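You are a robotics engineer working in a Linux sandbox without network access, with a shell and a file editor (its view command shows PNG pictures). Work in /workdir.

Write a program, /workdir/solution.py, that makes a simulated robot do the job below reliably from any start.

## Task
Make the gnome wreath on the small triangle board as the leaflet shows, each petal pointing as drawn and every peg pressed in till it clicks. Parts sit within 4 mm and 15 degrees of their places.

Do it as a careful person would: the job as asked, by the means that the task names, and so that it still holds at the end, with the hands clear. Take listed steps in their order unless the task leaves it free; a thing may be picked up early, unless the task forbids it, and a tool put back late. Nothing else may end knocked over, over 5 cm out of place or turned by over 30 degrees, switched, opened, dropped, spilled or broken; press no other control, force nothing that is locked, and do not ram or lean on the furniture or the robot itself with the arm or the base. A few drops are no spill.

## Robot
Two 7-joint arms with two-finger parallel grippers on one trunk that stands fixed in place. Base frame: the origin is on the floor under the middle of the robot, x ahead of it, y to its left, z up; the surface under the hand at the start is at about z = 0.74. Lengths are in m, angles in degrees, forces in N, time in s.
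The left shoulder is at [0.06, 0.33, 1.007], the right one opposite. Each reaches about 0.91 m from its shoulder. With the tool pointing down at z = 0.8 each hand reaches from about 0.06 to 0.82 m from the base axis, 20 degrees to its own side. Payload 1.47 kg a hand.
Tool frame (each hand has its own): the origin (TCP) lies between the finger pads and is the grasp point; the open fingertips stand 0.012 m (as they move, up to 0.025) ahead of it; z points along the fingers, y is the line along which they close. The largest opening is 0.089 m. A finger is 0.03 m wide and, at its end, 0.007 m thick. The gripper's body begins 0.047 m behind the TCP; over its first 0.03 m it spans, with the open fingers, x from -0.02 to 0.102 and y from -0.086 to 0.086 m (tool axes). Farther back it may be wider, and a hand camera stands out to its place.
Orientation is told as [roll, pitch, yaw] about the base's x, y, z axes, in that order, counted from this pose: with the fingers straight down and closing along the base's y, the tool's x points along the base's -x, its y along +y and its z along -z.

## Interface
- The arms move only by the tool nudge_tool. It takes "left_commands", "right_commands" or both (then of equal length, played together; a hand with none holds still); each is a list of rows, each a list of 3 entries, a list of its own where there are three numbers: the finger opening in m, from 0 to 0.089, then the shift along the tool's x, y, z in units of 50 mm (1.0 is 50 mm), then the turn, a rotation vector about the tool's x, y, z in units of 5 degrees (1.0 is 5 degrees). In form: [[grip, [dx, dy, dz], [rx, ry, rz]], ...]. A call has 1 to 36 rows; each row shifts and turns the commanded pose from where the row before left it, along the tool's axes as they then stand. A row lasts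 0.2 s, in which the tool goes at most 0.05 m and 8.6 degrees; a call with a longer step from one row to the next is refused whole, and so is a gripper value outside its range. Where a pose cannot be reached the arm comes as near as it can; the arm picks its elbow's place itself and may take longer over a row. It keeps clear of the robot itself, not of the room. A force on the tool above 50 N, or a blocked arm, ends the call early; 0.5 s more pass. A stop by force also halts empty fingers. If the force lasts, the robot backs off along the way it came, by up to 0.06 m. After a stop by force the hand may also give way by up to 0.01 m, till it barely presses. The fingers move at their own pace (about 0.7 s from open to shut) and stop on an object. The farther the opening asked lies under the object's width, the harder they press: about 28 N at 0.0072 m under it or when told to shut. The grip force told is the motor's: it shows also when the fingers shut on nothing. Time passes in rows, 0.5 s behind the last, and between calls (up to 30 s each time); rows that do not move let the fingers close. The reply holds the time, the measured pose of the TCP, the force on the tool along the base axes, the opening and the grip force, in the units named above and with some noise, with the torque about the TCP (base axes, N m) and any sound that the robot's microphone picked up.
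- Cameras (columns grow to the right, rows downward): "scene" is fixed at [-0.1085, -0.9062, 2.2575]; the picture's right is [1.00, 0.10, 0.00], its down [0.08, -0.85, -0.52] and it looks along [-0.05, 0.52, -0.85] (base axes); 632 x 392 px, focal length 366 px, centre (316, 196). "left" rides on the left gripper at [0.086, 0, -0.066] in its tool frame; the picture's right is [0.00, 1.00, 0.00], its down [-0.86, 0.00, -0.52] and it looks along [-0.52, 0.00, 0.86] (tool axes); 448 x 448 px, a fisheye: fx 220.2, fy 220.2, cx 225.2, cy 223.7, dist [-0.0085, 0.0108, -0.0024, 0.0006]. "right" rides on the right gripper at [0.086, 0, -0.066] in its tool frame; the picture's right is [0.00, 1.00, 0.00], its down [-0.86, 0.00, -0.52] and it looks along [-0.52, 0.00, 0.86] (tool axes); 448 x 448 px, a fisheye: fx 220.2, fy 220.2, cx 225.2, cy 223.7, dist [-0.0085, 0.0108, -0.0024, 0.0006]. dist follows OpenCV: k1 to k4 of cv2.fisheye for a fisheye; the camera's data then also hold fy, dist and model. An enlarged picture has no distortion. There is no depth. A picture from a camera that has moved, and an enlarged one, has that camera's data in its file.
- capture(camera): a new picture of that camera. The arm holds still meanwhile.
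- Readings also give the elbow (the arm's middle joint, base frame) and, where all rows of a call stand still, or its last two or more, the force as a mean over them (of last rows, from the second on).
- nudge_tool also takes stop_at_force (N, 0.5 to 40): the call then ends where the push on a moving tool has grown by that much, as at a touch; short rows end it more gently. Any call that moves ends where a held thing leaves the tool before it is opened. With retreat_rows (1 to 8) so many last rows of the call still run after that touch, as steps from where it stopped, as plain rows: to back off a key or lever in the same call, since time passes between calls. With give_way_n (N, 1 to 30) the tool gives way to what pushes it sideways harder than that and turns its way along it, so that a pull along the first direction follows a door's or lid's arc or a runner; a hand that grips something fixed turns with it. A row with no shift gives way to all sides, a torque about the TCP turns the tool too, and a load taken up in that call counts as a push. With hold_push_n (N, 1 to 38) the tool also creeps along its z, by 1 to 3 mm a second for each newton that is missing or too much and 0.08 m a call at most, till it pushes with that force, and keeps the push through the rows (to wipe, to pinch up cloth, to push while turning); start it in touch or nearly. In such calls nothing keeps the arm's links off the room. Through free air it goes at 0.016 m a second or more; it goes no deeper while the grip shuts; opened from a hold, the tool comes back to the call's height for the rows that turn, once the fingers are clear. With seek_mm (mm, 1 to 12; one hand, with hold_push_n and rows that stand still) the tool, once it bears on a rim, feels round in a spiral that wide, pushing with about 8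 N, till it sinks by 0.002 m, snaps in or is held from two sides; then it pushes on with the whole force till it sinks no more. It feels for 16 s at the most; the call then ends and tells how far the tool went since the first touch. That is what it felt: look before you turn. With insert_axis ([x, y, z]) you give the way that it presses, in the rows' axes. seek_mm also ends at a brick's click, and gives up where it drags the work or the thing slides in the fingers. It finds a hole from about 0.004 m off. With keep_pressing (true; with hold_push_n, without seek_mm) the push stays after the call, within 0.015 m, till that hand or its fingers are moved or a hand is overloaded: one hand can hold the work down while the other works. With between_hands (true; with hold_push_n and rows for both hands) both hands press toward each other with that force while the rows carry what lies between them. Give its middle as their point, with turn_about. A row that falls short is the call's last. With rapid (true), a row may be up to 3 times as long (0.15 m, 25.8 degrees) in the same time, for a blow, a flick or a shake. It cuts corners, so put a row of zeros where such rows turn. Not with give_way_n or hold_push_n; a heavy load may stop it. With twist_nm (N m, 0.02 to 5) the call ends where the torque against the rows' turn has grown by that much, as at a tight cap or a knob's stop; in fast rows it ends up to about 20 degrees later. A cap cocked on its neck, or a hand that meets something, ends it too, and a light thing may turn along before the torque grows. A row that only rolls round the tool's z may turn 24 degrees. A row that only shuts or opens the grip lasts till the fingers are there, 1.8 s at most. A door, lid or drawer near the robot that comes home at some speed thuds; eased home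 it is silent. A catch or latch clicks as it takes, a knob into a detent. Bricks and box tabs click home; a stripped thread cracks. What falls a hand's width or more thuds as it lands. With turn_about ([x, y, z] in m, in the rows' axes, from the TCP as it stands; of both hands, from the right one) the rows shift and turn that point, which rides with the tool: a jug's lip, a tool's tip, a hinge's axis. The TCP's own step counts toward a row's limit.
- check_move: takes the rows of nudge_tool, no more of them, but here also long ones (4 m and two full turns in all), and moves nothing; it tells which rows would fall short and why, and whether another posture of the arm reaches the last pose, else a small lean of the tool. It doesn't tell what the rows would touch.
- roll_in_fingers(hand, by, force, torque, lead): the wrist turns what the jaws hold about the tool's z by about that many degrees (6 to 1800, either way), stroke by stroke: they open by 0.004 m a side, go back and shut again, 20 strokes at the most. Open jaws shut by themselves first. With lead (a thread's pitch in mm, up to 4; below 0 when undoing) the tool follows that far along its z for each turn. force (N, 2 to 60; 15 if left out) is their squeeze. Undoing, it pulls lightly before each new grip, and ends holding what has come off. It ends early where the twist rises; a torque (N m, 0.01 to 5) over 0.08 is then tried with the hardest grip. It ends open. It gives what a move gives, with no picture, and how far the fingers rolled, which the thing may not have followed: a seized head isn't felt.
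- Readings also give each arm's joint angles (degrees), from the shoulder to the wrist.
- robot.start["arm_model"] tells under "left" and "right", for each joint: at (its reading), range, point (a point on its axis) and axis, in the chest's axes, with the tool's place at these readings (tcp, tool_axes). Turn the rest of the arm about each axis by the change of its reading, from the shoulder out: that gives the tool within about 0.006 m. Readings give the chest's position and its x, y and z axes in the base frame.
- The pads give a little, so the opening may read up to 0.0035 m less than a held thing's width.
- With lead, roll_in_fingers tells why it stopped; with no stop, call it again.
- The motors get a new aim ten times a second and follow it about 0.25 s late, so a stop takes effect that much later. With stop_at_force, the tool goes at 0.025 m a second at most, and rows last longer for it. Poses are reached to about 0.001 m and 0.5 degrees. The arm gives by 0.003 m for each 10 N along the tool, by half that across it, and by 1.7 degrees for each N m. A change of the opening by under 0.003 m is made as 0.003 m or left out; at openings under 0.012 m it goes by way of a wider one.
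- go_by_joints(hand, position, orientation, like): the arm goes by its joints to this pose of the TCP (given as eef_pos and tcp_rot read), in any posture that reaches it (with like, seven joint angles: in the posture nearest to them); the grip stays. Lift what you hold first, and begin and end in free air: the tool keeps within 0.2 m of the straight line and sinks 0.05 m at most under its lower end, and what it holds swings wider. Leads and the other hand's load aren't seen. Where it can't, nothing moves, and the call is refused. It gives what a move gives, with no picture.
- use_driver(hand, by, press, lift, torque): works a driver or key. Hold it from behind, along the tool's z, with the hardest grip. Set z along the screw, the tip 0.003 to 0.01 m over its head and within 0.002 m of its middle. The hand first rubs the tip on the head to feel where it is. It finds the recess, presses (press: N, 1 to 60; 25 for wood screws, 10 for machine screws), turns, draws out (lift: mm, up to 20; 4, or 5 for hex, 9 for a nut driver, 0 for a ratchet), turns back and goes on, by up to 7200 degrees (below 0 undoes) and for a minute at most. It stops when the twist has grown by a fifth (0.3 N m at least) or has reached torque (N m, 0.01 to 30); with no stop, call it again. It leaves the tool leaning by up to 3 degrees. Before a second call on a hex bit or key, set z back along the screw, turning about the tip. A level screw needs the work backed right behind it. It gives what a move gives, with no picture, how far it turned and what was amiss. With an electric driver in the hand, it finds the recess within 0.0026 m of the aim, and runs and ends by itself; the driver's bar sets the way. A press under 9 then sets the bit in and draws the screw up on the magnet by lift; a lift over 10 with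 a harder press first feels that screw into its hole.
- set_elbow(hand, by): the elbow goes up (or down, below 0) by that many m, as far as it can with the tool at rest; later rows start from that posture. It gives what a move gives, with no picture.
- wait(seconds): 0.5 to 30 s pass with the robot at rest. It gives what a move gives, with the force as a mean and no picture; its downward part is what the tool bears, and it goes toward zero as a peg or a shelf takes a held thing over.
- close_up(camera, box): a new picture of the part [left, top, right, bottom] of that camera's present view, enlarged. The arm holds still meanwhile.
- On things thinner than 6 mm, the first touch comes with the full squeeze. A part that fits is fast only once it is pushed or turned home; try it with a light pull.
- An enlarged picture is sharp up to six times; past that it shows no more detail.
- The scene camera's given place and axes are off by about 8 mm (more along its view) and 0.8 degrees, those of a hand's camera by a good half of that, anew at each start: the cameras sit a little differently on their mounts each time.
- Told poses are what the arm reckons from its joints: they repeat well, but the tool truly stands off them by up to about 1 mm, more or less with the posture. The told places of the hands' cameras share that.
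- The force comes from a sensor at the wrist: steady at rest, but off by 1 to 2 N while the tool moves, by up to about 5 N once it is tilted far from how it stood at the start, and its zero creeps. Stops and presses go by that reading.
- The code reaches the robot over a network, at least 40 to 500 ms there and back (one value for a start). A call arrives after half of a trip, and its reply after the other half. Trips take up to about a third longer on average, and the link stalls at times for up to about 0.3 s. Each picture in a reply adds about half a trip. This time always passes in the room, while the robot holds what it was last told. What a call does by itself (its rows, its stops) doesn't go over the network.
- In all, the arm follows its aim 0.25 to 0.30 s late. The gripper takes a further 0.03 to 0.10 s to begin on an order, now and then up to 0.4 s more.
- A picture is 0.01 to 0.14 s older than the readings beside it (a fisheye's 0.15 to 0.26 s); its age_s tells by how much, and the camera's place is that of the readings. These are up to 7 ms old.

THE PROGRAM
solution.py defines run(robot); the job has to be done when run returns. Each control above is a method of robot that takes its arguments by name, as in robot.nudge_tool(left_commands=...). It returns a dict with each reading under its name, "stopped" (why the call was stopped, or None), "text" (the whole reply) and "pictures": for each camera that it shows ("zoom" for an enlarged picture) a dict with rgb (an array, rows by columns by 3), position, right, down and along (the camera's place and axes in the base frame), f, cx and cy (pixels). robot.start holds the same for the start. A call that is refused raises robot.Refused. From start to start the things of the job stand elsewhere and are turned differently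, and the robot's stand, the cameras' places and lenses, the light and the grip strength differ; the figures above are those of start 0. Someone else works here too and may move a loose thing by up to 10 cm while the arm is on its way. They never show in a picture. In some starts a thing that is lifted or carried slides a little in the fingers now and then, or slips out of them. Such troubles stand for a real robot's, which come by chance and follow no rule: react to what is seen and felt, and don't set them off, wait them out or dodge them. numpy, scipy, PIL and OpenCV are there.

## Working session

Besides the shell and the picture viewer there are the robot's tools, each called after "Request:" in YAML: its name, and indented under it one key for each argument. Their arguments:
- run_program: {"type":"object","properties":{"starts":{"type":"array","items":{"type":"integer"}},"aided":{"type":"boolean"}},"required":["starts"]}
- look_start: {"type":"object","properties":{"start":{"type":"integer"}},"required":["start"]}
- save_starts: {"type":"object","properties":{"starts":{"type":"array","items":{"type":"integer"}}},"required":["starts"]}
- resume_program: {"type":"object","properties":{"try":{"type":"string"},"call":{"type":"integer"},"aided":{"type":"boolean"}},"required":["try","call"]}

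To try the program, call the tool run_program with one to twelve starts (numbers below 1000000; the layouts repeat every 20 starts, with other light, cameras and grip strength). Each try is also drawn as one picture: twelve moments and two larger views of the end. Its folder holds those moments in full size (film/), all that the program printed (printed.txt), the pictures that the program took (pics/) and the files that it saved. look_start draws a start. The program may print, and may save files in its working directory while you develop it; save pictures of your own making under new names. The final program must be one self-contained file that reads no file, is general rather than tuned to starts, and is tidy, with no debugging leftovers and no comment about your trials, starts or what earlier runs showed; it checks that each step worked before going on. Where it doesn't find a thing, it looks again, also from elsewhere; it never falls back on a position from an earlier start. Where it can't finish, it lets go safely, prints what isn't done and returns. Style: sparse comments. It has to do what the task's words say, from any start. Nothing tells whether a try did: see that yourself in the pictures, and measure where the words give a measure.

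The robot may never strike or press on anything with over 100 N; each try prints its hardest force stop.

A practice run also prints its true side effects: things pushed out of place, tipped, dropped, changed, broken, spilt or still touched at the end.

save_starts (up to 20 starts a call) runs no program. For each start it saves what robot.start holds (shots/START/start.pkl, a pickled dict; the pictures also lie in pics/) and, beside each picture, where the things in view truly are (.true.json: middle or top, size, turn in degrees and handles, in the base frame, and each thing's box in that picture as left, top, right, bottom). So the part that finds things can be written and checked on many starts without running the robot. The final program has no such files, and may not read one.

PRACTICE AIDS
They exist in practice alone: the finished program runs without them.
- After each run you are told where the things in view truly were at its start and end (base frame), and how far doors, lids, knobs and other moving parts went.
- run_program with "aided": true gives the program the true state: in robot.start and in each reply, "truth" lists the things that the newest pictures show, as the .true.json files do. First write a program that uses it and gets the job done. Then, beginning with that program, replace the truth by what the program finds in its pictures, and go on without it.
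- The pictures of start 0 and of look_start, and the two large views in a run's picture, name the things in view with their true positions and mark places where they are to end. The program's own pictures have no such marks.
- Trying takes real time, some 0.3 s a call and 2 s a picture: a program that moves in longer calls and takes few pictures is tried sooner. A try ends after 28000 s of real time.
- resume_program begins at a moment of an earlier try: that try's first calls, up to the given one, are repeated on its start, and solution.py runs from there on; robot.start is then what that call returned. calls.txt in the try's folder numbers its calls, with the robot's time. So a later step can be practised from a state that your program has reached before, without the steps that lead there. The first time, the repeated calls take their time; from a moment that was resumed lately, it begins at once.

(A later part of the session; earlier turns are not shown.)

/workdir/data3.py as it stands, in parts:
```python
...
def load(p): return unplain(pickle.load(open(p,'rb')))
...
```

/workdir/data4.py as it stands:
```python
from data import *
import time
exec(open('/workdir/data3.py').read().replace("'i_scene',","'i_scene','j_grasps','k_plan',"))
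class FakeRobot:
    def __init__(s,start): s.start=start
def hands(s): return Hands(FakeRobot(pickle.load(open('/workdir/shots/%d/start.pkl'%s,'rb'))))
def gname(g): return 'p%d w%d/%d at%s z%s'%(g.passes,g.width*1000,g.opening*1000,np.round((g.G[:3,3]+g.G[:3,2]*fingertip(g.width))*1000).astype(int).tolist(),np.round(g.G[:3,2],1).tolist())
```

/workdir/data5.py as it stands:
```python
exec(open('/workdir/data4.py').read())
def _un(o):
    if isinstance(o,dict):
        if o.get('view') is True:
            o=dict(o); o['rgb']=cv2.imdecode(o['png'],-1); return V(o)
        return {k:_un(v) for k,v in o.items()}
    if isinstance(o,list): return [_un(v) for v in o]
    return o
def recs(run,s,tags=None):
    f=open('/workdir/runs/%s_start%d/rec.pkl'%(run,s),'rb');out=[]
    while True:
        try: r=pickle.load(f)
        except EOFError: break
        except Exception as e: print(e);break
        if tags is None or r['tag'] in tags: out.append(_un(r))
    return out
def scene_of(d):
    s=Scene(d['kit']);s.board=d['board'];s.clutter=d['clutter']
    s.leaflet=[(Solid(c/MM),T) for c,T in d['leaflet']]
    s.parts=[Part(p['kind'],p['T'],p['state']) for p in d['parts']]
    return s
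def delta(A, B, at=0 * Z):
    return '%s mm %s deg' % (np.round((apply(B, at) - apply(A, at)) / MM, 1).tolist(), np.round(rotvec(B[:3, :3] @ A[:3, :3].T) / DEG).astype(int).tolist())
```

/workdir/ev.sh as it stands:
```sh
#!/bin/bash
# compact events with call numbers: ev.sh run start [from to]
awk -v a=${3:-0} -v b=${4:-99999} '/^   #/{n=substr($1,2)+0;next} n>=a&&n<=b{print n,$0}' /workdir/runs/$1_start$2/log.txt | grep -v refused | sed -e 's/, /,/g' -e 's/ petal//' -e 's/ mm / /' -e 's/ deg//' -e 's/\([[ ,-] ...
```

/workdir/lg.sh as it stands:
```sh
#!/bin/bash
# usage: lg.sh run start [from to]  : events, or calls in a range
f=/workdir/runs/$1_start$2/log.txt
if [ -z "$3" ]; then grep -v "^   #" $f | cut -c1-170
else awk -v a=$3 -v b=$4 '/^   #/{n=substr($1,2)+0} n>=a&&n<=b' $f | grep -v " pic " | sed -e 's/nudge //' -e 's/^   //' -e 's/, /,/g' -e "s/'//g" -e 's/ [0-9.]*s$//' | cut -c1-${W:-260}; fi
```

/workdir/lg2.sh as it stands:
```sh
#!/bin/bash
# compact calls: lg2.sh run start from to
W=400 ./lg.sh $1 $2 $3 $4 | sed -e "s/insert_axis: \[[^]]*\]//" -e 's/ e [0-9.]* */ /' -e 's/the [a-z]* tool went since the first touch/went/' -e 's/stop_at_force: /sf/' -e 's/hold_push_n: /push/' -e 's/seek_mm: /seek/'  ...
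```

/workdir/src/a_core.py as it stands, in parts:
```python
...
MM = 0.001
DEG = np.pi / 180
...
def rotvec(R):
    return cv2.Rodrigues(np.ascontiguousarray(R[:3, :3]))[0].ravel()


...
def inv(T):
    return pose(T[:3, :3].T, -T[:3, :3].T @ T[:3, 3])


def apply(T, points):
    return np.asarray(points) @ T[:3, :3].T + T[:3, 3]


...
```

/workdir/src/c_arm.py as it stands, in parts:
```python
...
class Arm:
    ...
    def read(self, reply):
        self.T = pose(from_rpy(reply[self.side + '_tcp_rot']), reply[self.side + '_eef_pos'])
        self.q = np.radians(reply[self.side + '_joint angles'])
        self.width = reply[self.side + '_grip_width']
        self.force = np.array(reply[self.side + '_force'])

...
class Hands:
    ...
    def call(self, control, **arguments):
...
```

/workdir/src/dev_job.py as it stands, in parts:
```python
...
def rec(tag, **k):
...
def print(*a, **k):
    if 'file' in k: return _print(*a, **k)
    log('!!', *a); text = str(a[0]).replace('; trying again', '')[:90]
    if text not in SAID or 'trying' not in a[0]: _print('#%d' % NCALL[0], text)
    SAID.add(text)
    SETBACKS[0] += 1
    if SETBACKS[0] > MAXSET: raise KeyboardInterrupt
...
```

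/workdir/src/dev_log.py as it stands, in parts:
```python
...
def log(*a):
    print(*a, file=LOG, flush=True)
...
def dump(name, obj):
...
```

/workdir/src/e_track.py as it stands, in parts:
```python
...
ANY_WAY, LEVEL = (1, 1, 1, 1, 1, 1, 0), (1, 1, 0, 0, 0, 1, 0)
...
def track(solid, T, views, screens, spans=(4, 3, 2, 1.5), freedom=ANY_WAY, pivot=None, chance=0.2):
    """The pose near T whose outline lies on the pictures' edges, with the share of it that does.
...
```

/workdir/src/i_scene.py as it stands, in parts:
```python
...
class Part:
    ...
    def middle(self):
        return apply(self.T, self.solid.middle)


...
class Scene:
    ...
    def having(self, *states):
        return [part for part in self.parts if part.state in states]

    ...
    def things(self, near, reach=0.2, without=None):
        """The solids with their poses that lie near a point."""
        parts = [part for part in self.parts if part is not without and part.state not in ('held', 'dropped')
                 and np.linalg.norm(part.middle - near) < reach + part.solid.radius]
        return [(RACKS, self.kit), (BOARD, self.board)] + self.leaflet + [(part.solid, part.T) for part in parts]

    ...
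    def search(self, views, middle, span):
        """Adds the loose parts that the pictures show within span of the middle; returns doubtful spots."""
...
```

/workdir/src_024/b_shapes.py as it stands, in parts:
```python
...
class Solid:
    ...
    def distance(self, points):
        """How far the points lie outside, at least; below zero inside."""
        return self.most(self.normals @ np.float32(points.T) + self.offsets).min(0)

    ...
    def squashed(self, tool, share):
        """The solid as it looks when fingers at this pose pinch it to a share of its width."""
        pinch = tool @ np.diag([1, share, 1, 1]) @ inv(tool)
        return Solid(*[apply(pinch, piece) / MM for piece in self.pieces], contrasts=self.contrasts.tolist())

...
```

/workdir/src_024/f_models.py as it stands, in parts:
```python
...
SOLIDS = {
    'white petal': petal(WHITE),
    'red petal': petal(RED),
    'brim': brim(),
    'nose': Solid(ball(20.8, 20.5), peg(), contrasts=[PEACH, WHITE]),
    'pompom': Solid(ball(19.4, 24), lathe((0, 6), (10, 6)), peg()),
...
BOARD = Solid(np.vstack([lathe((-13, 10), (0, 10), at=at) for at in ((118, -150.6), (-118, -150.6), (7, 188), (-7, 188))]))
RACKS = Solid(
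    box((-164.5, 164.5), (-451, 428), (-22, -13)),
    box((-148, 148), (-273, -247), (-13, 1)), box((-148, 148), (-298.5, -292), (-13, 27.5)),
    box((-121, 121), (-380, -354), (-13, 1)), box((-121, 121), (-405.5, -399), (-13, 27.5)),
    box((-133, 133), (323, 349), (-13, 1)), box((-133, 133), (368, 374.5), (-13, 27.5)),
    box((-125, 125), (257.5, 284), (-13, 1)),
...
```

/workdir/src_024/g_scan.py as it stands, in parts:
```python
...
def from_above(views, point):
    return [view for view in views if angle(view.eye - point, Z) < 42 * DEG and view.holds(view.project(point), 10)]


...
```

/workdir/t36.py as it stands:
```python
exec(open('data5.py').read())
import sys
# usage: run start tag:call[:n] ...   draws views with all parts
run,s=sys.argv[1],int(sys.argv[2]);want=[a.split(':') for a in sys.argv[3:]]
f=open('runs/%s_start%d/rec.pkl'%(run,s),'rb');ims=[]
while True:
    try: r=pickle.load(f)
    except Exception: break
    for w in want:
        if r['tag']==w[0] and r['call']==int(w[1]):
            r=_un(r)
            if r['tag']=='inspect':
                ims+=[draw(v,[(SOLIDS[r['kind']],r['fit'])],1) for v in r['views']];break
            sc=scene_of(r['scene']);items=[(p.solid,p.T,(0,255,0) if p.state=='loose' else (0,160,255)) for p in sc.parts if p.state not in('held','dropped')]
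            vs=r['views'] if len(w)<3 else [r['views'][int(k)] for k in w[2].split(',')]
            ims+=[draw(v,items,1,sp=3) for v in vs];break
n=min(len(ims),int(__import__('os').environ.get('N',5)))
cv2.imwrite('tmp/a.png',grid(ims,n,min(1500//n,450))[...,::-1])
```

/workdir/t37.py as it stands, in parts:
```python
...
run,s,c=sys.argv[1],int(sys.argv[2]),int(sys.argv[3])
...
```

```bash
cd /workdir && cat > t39.py <<'EOF'
import re,glob,collections,numpy as np
S=collections.defaultdict(list)
for d in sorted(glob.glob('runs/019_start*')+glob.glob('runs/024_start*')+glob.glob('runs/028_start*')):
    cur=None;kind=None
    for l in open(d+'/log.txt'):
        if l.startswith('=== FILL'): kind=l.split()[2]
        m=re.match(r'(PICK|HANDOVER).* p(\d) w(\d+)/',l)
        if m:
            k=l.split()[1] if m[1]=='PICK' else kind
            cur=[m[1][0]+('r' if 'racked' in l else ''),'petal' if k in('white','red') else k,int(m[3]),False]
        elif cur and l.startswith('   #') and 'nudge' in l:
            if "stop_at_force': 8" in l: cur[3]=True
            elif cur[3]:
                S[tuple(cur[:3])].append(float(re.search(r' w ([\d.]+)',l)[1])*1000);cur=None
        elif l.startswith('!!'): cur=None
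for k,v in sorted(S.items()):
    v=np.sort(v);print(k,len(v),v.round(1).tolist() if len(v)<14 else (v[:5].round(1).tolist(),np.median(v).round(1),v[-7:].round(1).tolist()))
EOF
python3 t39.py; ./ev.sh 028 55 520 555; ./lg2.sh 028 55 547 553 | grep '^#' | cut -c1-150; python3 - <<'EOF'
import pickle
f=open('/workdir/runs/028_start55/rec.pkl','rb')
while True:
    try: r=pickle.load(f)
    except Exception: break
    if 525<r['call']<605: print(r['tag'],r['call'],end='; ')
EOF
```

```text
('H', 'brim', 31) 23 ([18.0, 19.2, 26.4, 27.9, 28.5], np.float64(32.1), [36.9, 38.1, 38.1, 38.4, 39.3, 39.3, 39.3])
('H', 'brim', 35) 9 [33.6, 33.6, 33.6, 33.9, 33.9, 34.5, 34.5, 34.5, 34.5]
('H', 'petal', 11) 25 ([4.3, 4.4, 4.8, 4.8, 4.8], np.float64(5.3), [5.6, 5.6, 5.6, 5.6, 5.7, 5.7, 6.9])
('H', 'petal', 17) 71 ([13.2, 13.7, 15.5, 15.9, 15.9], np.float64(16.9), [18.1, 18.3, 20.9, 22.5, 22.8, 22.8, 24.0])
('H', 'petal', 25) 7 [23.7, 24.0, 24.5, 24.5, 24.7, 24.8, 25.2]
('H', 'snowflake', 14) 1 [13.5]
('P', 'brim', 31) 4 [19.4, 20.3, 20.4, 20.4]
('P', 'brim', 35) 5 [19.8, 20.4, 20.4, 20.4, 20.4]
('P', 'nose', 41) 8 [25.0, 25.0, 25.3, 25.6, 25.6, 25.7, 26.0, 26.5]
('P', 'petal', 6) 5 [0.0, 0.0, 0.0, 10.3, 10.8]
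('P', 'petal', 11) 62 ([0.0, 0.0, 0.0, 0.0, 3.4], np.float64(4.0), [6.7, 11.6, 11.6, 12.5, 12.5, 13.6, 14.4])
('P', 'petal', 17) 42 ([1.5, 2.0, 12.7, 12.7, 12.8], np.float64(13.3), [14.7, 14.8, 14.8, 14.8, 15.3, 15.3, 15.4])
('P', 'petal', 25) 4 [14.4, 17.5, 19.5, 20.4]
('P', 'petal', 43) 11 [0.0, 0.0, 0.0, 0.0, 0.0, 0.0, 0.0, 4.0, 13.6, 13.9, 21.1]
('P', 'pompom', 38) 6 [19.7, 19.7, 20.8, 20.9, 21.3, 21.6]
('P', 'snowflake', 14) 5 [0.0, 0.0, 13.5, 13.6, 13.6]
('P', 'snowflake', 44) 1 [41.5]
('Pr', 'brim', 31) 18 ([18.7, 18.7, 18.7, 18.7, 18.8], np.float64(19.2), [19.4, 19.4, 19.5, 19.5, 19.5, 19.7, 19.7])
('Pr', 'nose', 41) 15 ([23.5, 24.4, 24.5, 24.8, 24.8], np.float64(24.9), [25.1, 25.2, 25.2, 25.2, 25.3, 25.5, 25.6])
('Pr', 'petal', 17) 179 ([12.7, 12.7, 12.8, 12.8, 12.8], np.float64(14.4), [15.2, 15.2, 15.7, 15.7, 16.0, 16.4, 18.1])
('Pr', 'petal', 25) 23 ([19.6, 19.9, 19.9, 19.9, 19.9], np.float64(20.4), [20.5, 20.5, 20.5, 20.7, 20.8, 20.8, 20.8])
('Pr', 'pompom', 38) 9 [20.4, 20.4, 20.4, 20.4, 20.5, 20.9, 21.3, 21.8, 21.8]
('Pr', 'snowflake', 14) 5 [13.4, 13.4, 13.5, 13.7, 13.7]
524 INS .53 w12.9 [-.9,-,1.1] [0,1,0]
524 PRESS left t1 goal [ .3735 -.0321 .7944]
526 BOARD .69 [.6,.5,-] [0,0,0]
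532 === FILL brim [,,]
532 PICK brim racked [.494 .317 .776] left p0 w31/47 at[0,0,11] z[,,-1] t0
534 LAST .74 [-.1,-.5,-] [0,0,0]
548 INS .47 w19.4 [1.6,-,.4] [0,0,0]
548 PRESS left t0 goal [.4385 .046 .7985]
550 BOARD .84 [-.2,-.6,-] [0,0,0]
#548 1092.6 r 13  [.362,-.5399,1.0491] [-.3,.1,-90.1] F [-.3,.2,-.4] w.0889  
#549 1099.9 l 25  [.4381,.0461,.8787] [-.2,.1,-179.8] F [.2,.2,.3] w.0194  
#551 1101.2 l 3  [.438,.0451,.8279] [.3,.0,-179.3] F [.5,.7,.3] w.0194  
#552 1103.5 l 12 {sf6} [.4389,.0448,.8153] [.3,.0,-179.3] F [.2,.3,.5] w.0194  {stopped in row 8 (left hand): "the force on the tool changed by as muc
#553 1104.5 l 2  [.4388,.0448,.8143] [.3,-.3,-179.3] F [.1,1.4,5.1] w.0194  
board 526; last 534; inspect 548; board 550; last 568; lookfor 590; examine 590; examine 601; 
```

```bash
cd /workdir && export OMP_NUM_THREADS=1 OPENBLAS_NUM_THREADS=1; N=4 timeout 300 python3 t36.py 028 55 inspect:548 board:550 last:568 lookfor:590:0,2,3
```

```text
(no output)
```

View /workdir/tmp/a.png

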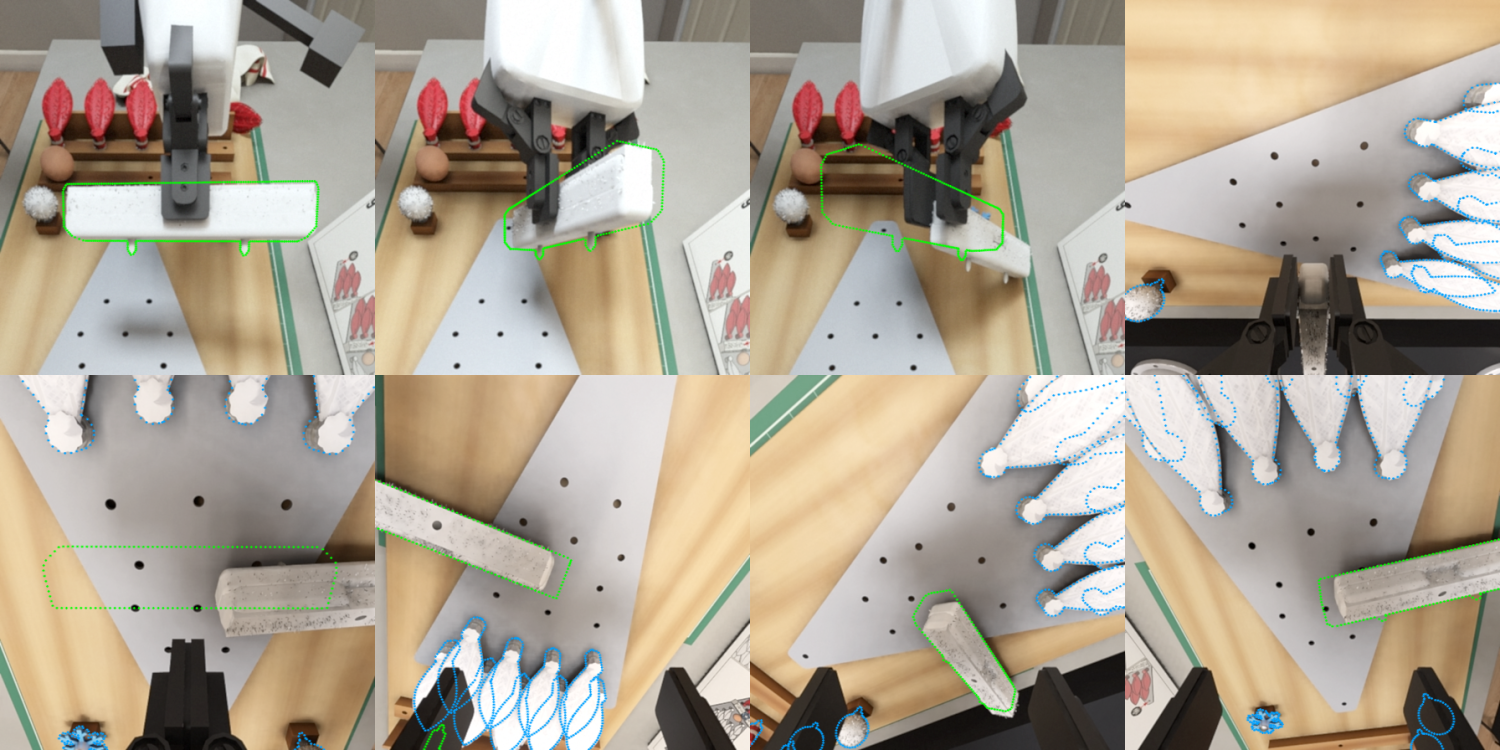

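```bash
cd /workdir
cat > t40.py <<'EOF'
exec(open('data5.py').read())
import re,sys
rows=[];ins=[]
for d in sorted(glob.glob('runs/028_start*')+glob.glob('runs/024_start*')+glob.glob('runs/019_start*'))[int(sys.argv[1])::2]:
    f=open(d+'/rec.pkl','rb');seen=[]
    while True:
        try: r=pickle.load(f)
        except Exception: break
        if r['tag']=='inspect':
            r=_un(r);so=SOLIDS[r['kind']];share=1 if r['kind']=='snowflake' else np.clip((r['width']-2*MM)/r['grasp']['width'],.58,1)
            so=so.squashed(inv(r['fit']),share)
            ins.append((r['kind'],d[5:],r['call'],[round(float(track(so,r['fit'],[v],[],(2,1.5),(.02,.02,.02,.005,.005,.005,.5)).score),2) for v in r['views']]))
        if r['tag'] in('examine','lookfor'):
            sc=scene_of(r['scene'])
            for p in sc.having('loose'):
                c=r['spot'] if 'spot' in r else apply(r['part']['T'],p.solid.middle)
                if np.linalg.norm((p.middle-c)[:2])>.12 or any(np.abs(p.T-T).max()<1e-3 for T in seen): continue
                seen.append(p.T);P=apply(p.T,p.solid.skin)
                ds=[o.solid.distance(apply(inv(o.T),P)) for o in sc.parts if o is not p and o.state not in('held','dropped') and np.linalg.norm(o.middle-p.middle)<.15]
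                if not ds: continue
                dm=np.min(ds,0)/MM
                if dm.min()<3:
                    vs=from_above(_un(r['views']),p.middle);fit=track(p.solid,p.T,vs,sc.things(p.middle,.12,p),(1.5,))
                    rows.append((round(float((dm<2).mean()),2),round(float((dm<0).mean()),2),round(float(fit.score),2),round(float(fit.trace),2),d[5:],r['tag'],r['call'],p.kind,p.middle.round(3).tolist()))
pickle.dump((rows,ins),open('tmp/t40_%s.pkl'%sys.argv[1],'wb'))
EOF
export OMP_NUM_THREADS=1 OPENBLAS_NUM_THREADS=1; timeout 570 python3 t40.py 0 & cd /workdir; export OMP_NUM_THREADS=1 OPENBLAS_NUM_THREADS=1; timeout 570 python3 t40.py 1; wait; python3 - <<'EOF'
import pickle,numpy as np
a,b=[pickle.load(open('/workdir/tmp/t40_%d.pkl'%k,'rb')) for k in(0,1)]
for r in sorted(a[0]+b[0],reverse=True)[:32]: print(*r)
ins=a[1]+b[1]
for kind in sorted({i[0] for i in ins}):
    v=sorted([i for i in ins if i[0]==kind],key=lambda i:min(i[3]));print(kind,len(v),'median min',np.median([min(i[3]) for i in v]),[i[1:] for i in v[:4]])
EOF
```

```text
0.72 0.4 0.42 0.54 028_start58 lookfor 632 white petal [0.461, -0.182, 0.798]
0.64 0.37 0.4 0.5 028_start58 examine 614 white petal [0.451, -0.18, 0.8]
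0.5 0.23 0.37 0.49 028_start58 examine 601 white petal [0.451, -0.214, 0.793]
0.49 0.23 0.41 0.52 028_start58 lookfor 590 white petal [0.451, -0.214, 0.793]
0.25 0.12 0.45 0.51 028_start57 lookfor 1437 white petal [0.485, 0.538, 0.769]
0.25 0.12 0.4 0.45 028_start57 lookfor 1437 white petal [0.469, 0.55, 0.776]
0.25 0.12 0.37 0.42 028_start57 examine 1487 white petal [0.469, 0.55, 0.776]
0.24 0.12 0.37 0.41 028_start57 examine 1468 white petal [0.469, 0.55, 0.776]
0.23 0.11 0.38 0.43 028_start57 examine 1449 white petal [0.469, 0.55, 0.777]
0.18 0.09 0.33 0.4 028_start42 lookfor 1604 red petal [0.494, -0.018, 0.81]
0.17 0.11 0.38 0.45 028_start42 lookfor 1537 red petal [0.496, -0.017, 0.811]
0.16 0.09 0.37 0.44 019_start27 examine 1119 red petal [0.362, 0.143, 0.791]
0.16 0.06 0.46 0.52 028_start42 lookfor 1489 red petal [0.462, 0.076, 0.8]
0.14 0.03 0.41 0.48 028_start42 examine 1500 red petal [0.462, 0.074, 0.803]
0.13 0.01 0.82 0.88 019_start35 examine 1073 snowflake [0.472, -0.107, 0.808]
0.11 0.01 0.57 0.7 019_start35 examine 1062 snowflake [0.472, -0.107, 0.808]
0.1 0.05 0.3 0.37 028_start42 lookfor 1582 red petal [0.48, 0.003, 0.788]
0.09 0.06 0.68 0.72 028_start42 lookfor 1537 red petal [0.533, -0.053, 0.785]
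0.08 0.06 0.67 0.71 028_start42 lookfor 1637 red petal [0.534, -0.053, 0.783]
0.06 0.03 0.41 0.46 028_start57 examine 1593 white petal [0.493, 0.551, 0.751]
0.06 0.02 0.48 0.57 019_start27 examine 1100 red petal [0.355, 0.144, 0.797]
0.06 0.02 0.46 0.54 019_start27 examine 1082 red petal [0.355, 0.141, 0.795]
0.05 0.02 0.65 0.7 019_start27 lookfor 1189 red petal [0.326, 0.146, 0.798]
0.05 0.02 0.41 0.46 028_start57 examine 1608 white petal [0.493, 0.551, 0.75]
0.05 0.02 0.27 0.33 028_start57 lookfor 1382 pompom [0.439, 0.549, 0.756]
0.04 0.02 0.36 0.42 028_start57 lookfor 1382 white petal [0.49, 0.551, 0.769]
0.04 0.01 0.69 0.73 019_start27 examine 1201 red petal [0.326, 0.146, 0.797]
0.04 0.01 0.45 0.49 028_start57 lookfor 1581 white petal [0.494, 0.552, 0.75]
0.03 0.02 0.31 0.39 028_start57 examine 1394 white petal [0.484, 0.545, 0.784]
0.03 0.01 0.31 0.38 028_start57 lookfor 1651 white petal [0.5, 0.524, 0.756]
0.02 0.01 0.32 0.39 028_start57 examine 1678 white petal [0.501, 0.524, 0.754]
0.02 0.01 0.31 0.38 028_start57 examine 1663 white petal [0.5, 0.524, 0.754]
brim 66 median min 0.5 [('028_start55', 548, [0.61, 0.62, 0.13]), ('024_start38', 949, [0.7, 0.18, 0.48]), ('024_start38', 1422, [0.66, 0.28, 0.23]), ('024_start38', 933, [0.68, 0.25, 0.44])]
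nose 23 median min 0.81 [('019_start35', 546, [0.78, 0.57, 0.69]), ('019_start22', 719, [0.77, 0.75, 0.83]), ('024_start30', 501, [0.83, 0.75, 0.82]), ('028_start44', 456, [0.77, 0.79, 0.76])]
pompom 21 median min 0.71 [('024_start29', 1174, [0.58, 0.65, 0.66]), ('019_start35', 942, [0.81, 0.66, 0.76]), ('028_start49', 760, [0.71, 0.79, 0.66]), ('028_start53', 824, [0.72, 0.73, 0.68])]
red petal 78 median min 0.64 [('019_start27', 912, [0.28, 0.32, 0.24]), ('028_start53', 746, [0.69, 0.43, 0.52]), ('028_start44', 546, [0.63, 0.44, 0.73]), ('028_start53', 785, [0.77, 0.48, 0.55])]
snowflake 9 median min 0.76 [('019_start35', 1088, [0.62, 0.65, 0.66]), ('028_start44', 823, [0.69, 0.76, 0.83]), ('019_start35', 1105, [0.73, 0.75, 0.8]), ('028_start38', 976, [0.82, 0.78, 0.74])]
white petal 314 median min 0.52 [('019_start27', 646, [0.26, 0.25, 0.3]), ('019_start27', 245, [0.32, 0.32, 0.28]), ('028_start58', 183, [0.51, 0.47, 0.3]), ('028_start58', 510, [0.57, 0.46, 0.3])]
```

```bash
cd /workdir && cat > t41.py <<'EOF'
exec(open('data5.py').read())
import re,sys
rows=[]
for d in sorted(glob.glob('runs/028_start*')+glob.glob('runs/024_start*')+glob.glob('runs/019_start*'))[int(sys.argv[1])::2]:
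    f=open(d+'/rec.pkl','rb')
    while True:
        try: r=pickle.load(f)
        except Exception: break
        if r['tag']=='examine':
            sc=scene_of(r['scene']);ps=[p for p in sc.parts if np.abs(p.T-r['part']['T']).max()<1e-6]
            if not ps: continue
            p=ps[0];vs=_un(r['views']);th=sc.things(p.middle,.12,p);fit=track(p.solid,p.T,vs,th,(1.5,))
            kit=track(RACKS,sc.kit,vs,[(q.solid,q.T) for q in sc.parts if q.state not in('held','dropped')]+[(BOARD,sc.board)]+sc.leaflet,(8,5,3,2),LEVEL)
            rows.append((p.kind,round(float(fit.score),2),round(float(fit.trace),2),d[5:].replace('start',''),r['call'],p.middle.round(2).tolist(),round(float(kit.score),2),round(float(kit.merit)),(apply(kit.T@inv(sc.kit),p.middle)-p.middle)[:2]/MM,rotvec(kit.T@inv(sc.kit))[2]/DEG))
pickle.dump(rows,open('tmp/t41_%s.pkl'%sys.argv[1],'wb'))
EOF
export OMP_NUM_THREADS=1 OPENBLAS_NUM_THREADS=1; timeout 570 python3 t41.py 0 & cd /workdir; export OMP_NUM_THREADS=1 OPENBLAS_NUM_THREADS=1; timeout 570 python3 t41.py 1; wait; python3 - <<'EOF'
import pickle,numpy as np
R=sum([pickle.load(open('/workdir/tmp/t41_%d.pkl'%k,'rb')) for k in(0,1)],[])
for kind in sorted({r[0] for r in R}):
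    v=sorted([r for r in R if r[0]==kind],key=lambda r:r[1]);print(kind,len(v),'median',v[len(v)//2][1])
    for r in v[:(20 if kind[0]=='w' else 6 if kind[0]=='r' else 3)]: print('   ',*r[1:6])
k=np.array([[r[6],r[7],np.linalg.norm(r[8]),abs(r[9])] for r in R]);print(np.percentile(k,[0,2,10,50,90,98],axis=0).round(2))
for r in sorted(R,key=lambda r:-np.linalg.norm(r[8]))[:14]: print(*r[3:8],r[8].round(1),round(r[9],1))
EOF
```

```text
Traceback (most recent call last):
  File "/workdir/t41.py", line 14, in <module>
    rows.append((p.kind,round(float(fit.score),2),round(float(fit.trace),2),d[5:].replace('start',''),r['call'],p.middle.round(2).tolist(),round(float(kit.score),2),round(float(kit.merit)),(apply(kit.T@inv(sc.kit),p.middle)-p.middle)[:2]/MM,rotvec(kit.T@inv(sc.kit))[2]/DEG))
                                                                                                                                                                     ~~~~~^^^^^^^^^^^^^^^^^^
OverflowError: cannot convert float infinity to integer
Traceback (most recent call last):
  File "/workdir/t41.py", line 14, in <module>
    rows.append((p.kind,round(float(fit.score),2),round(float(fit.trace),2),d[5:].replace('start',''),r['call'],p.middle.round(2).tolist(),round(float(kit.score),2),round(float(kit.merit)),(apply(kit.T@inv(sc.kit),p.middle)-p.middle)[:2]/MM,rotvec(kit.T@inv(sc.kit))[2]/DEG))
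                                                                                                                                                                     ~~~~~^^^^^^^^^^^^^^^^^^
OverflowError: cannot convert float infinity to integer
Traceback (most recent call last):
  File "<stdin>", line 2, in <module>
FileNotFoundError: [Errno 2] No such file or directory: '/workdir/tmp/t41_0.pkl'
```

```bash
cd /workdir && sed -i 's/round(float(kit.merit))/round(max(float(kit.merit),-99))/' t41.py; export OMP_NUM_THREADS=1 OPENBLAS_NUM_THREADS=1; timeout 570 python3 t41.py 0 & cd /workdir; export OMP_NUM_THREADS=1 OPENBLAS_NUM_THREADS=1; sleep 1; timeout 570 python3 t41.py 1; wait; python3 - <<'EOF'
import pickle,numpy as np
R=sum([pickle.load(open('/workdir/tmp/t41_%d.pkl'%k,'rb')) for k in(0,1)],[])
for kind in sorted({r[0] for r in R}):
    v=sorted([r for r in R if r[0]==kind],key=lambda r:r[1]);print(kind,len(v),'median',v[len(v)//2][1])
    for r in v[:(20 if kind[0]=='w' else 6 if kind[0]=='r' else 3)]: print('   ',*r[1:6])
k=np.array([[r[6],r[7],np.linalg.norm(r[8]),abs(r[9])] for r in R]);print(np.percentile(k,[0,2,10,50,90,98],axis=0).round(2))
for r in sorted(R,key=lambda r:-np.linalg.norm(r[8]))[:14]: print(*r[3:8],r[8].round(1),round(r[9],1))
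EOF
```

```text
brim 10 median 0.64
    0.53 0.6 028_41 351 [0.67, 0.29, 0.77]
    0.57 0.66 024_38 1263 [0.62, -0.53, 0.77]
    0.6 0.7 024_38 1503 [0.62, 0.32, 0.76]
nose 8 median 0.82
    0.76 0.88 024_30 517 [0.62, 0.13, 0.76]
    0.77 0.89 024_21 431 [0.72, 0.26, 0.76]
    0.78 0.91 024_21 463 [0.72, 0.27, 0.76]
pompom 6 median 0.56
    0.52 0.63 028_44 725 [0.62, 0.22, 0.76]
    0.54 0.66 024_29 1190 [0.62, 0.19, 0.75]
    0.55 0.66 024_29 1158 [0.64, 0.18, 0.75]
red petal 22 median 0.7
    0.37 0.44 019_27 1119 [0.36, 0.14, 0.79]
    0.41 0.48 028_42 1500 [0.46, 0.07, 0.8]
    0.46 0.54 019_27 1082 [0.36, 0.14, 0.79]
    0.48 0.57 019_27 1100 [0.36, 0.14, 0.8]
    0.52 0.58 028_53 578 [0.62, 0.44, 0.75]
    0.67 0.71 028_53 707 [0.28, 0.46, 0.76]
snowflake 6 median 0.82
    0.78 0.83 028_53 844 [0.63, 0.35, 0.75]
    0.81 0.86 028_44 767 [0.58, 0.28, 0.75]
    0.81 0.86 028_38 919 [0.58, 0.18, 0.75]
white petal 112 median 0.68
    0.31 0.39 028_57 1394 [0.48, 0.54, 0.78]
    0.31 0.38 028_57 1663 [0.5, 0.52, 0.75]
    0.32 0.4 028_57 1525 [0.49, 0.54, 0.77]
    0.32 0.39 028_57 1678 [0.5, 0.52, 0.75]
    0.34 0.41 028_57 1506 [0.48, 0.54, 0.77]
    0.37 0.41 028_57 1468 [0.47, 0.55, 0.78]
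    0.37 0.42 028_57 1487 [0.47, 0.55, 0.78]
    0.37 0.49 028_58 601 [0.45, -0.21, 0.79]
    0.38 0.43 028_57 1449 [0.47, 0.55, 0.78]
    0.4 0.5 028_58 614 [0.45, -0.18, 0.8]
    0.41 0.46 028_57 1593 [0.49, 0.55, 0.75]
    0.41 0.46 028_57 1608 [0.49, 0.55, 0.75]
    0.56 0.65 024_38 180 [0.44, -0.25, 0.76]
    0.56 0.66 028_44 111 [0.6, -0.4, 0.76]
    0.6 0.68 028_44 166 [0.58, -0.25, 0.76]
    0.6 0.66 019_27 629 [0.55, -0.36, 0.76]
    0.61 0.71 028_41 114 [0.7, -0.33, 0.74]
    0.62 0.68 024_26 293 [0.66, -0.45, 0.76]
    0.62 0.69 024_29 171 [0.58, -0.45, 0.76]
    0.62 0.69 019_22 221 [0.63, -0.34, 0.77]
[[ 0.000e+00 -9.900e+01  0.000e+00  0.000e+00]
 [ 0.000e+00 -9.900e+01  0.000e+00  0.000e+00]
 [ 0.000e+00 -9.900e+01  0.000e+00  0.000e+00]
 [ 4.700e-01  2.000e+00  8.700e-01  9.000e-02]
 [ 5.800e-01  3.000e+00  4.610e+00  6.300e-01]
 [ 6.200e-01  4.000e+00  1.016e+01  1.310e+00]]
028_57 1468 [0.47, 0.55, 0.78] 0.07 -1 [11.7 -1.3] -1.3
028_57 1449 [0.47, 0.55, 0.78] 0.08 -1 [11.5 -1.4] -1.3
028_57 1487 [0.47, 0.55, 0.78] 0.08 -1 [11.3 -1. ] -1.3
028_57 1608 [0.49, 0.55, 0.75] 0.05 -1 [10.2 -1.1] -1.1
028_57 1525 [0.49, 0.54, 0.77] 0.13 -1 [ 9.7 -1.5] -1.1
028_57 1506 [0.48, 0.54, 0.77] 0.14 -1 [ 9.6 -1.2] -1.1
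028_57 574 [0.59, -0.22, 0.77] 0.44 1 [7.9 3.8] 1.5
028_57 1678 [0.5, 0.52, 0.75] 0.09 -1 [ 8.4 -1.8] -1.0
028_57 824 [0.4, -0.34, 0.78] 0.08 -1 [ 8.3 -0.7] 1.2
028_57 658 [0.58, -0.22, 0.77] 0.59 2 [7.3 3.5] 1.3
028_57 1593 [0.49, 0.55, 0.75] 0.08 -1 [ 7.7 -0.9] -0.9
028_57 695 [0.58, -0.22, 0.77] 0.55 2 [6.6 3.2] 1.3
028_57 679 [0.58, -0.22, 0.77] 0.57 2 [6.5 3.3] 1.3
028_57 1663 [0.5, 0.52, 0.75] 0.1 -1 [ 6.3 -1.3] -0.8
```

```bash
cd /workdir && ls && wc -l src/*
```

```text
__pycache__
ba0.py
ba1.py
ba2.py
base.py
build.sh
cal0.pkl
cal_all.py
cals.pkl
cals2.pkl
clouds.pkl
data.py
data2.py
data3.py
data4.py
data5.py
e1.py
ed.py
ev.sh
fit4.py
fitdims.py
fitkit.py
fitparts.py
gj.py
gj2.py
hold1.py
hold2.py
kit0.py
lg.sh
lg2.sh
mk.sh
mont.py
mos.py
p1.py
p2.py
p3.py
p30.py
p4.py
p5.py
pics
pl1.py
pl2.py
ps.py
rect.py
runs
se1.py
se2.py
se3.py
shots
show_kit.py
sl.py
sol_024.py
sol_028.py
solution.py
src
src_019
src_024
st0.py
st1.py
st2.py
st3.py
start0
stitch.py
t1.py
t10.py
t11.py
t12.py
t13.py
t14.py
t15.py
t16.py
t17.py
t18.py
t19.py
t2.py
t20.py
t21.py
t22.py
t23.py
t24.py
t3.py
t30.py
t31.py
t32.py
t33.py
t34.py
t35.py
t36.py
t37.py
t38.py
t39.py
t4.py
t40.py
t41.py
t5.py
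t6.py
t7.py
t8.py
t9.py
tints.py
tmp
   106 src/a_core.py
   120 src/b_shapes.py
   281 src/c_arm.py
   110 src/d_camera.py
    31 src/dev_collect.py
    47 src/dev_collect2.py
    16 src/dev_collect3.py
    41 src/dev_ho.py
    79 src/dev_job.py
    35 src/dev_log.py
     3 src/dev_special.py
     3 src/dev_tab.py
    83 src/e_track.py
   114 src/f_models.py
   143 src/g_scan.py
    71 src/h_setup.py
   252 src/i_scene.py
    93 src/j_grasps.py
   203 src/k_plan.py
   467 src/l_job.py
  2298 total
```

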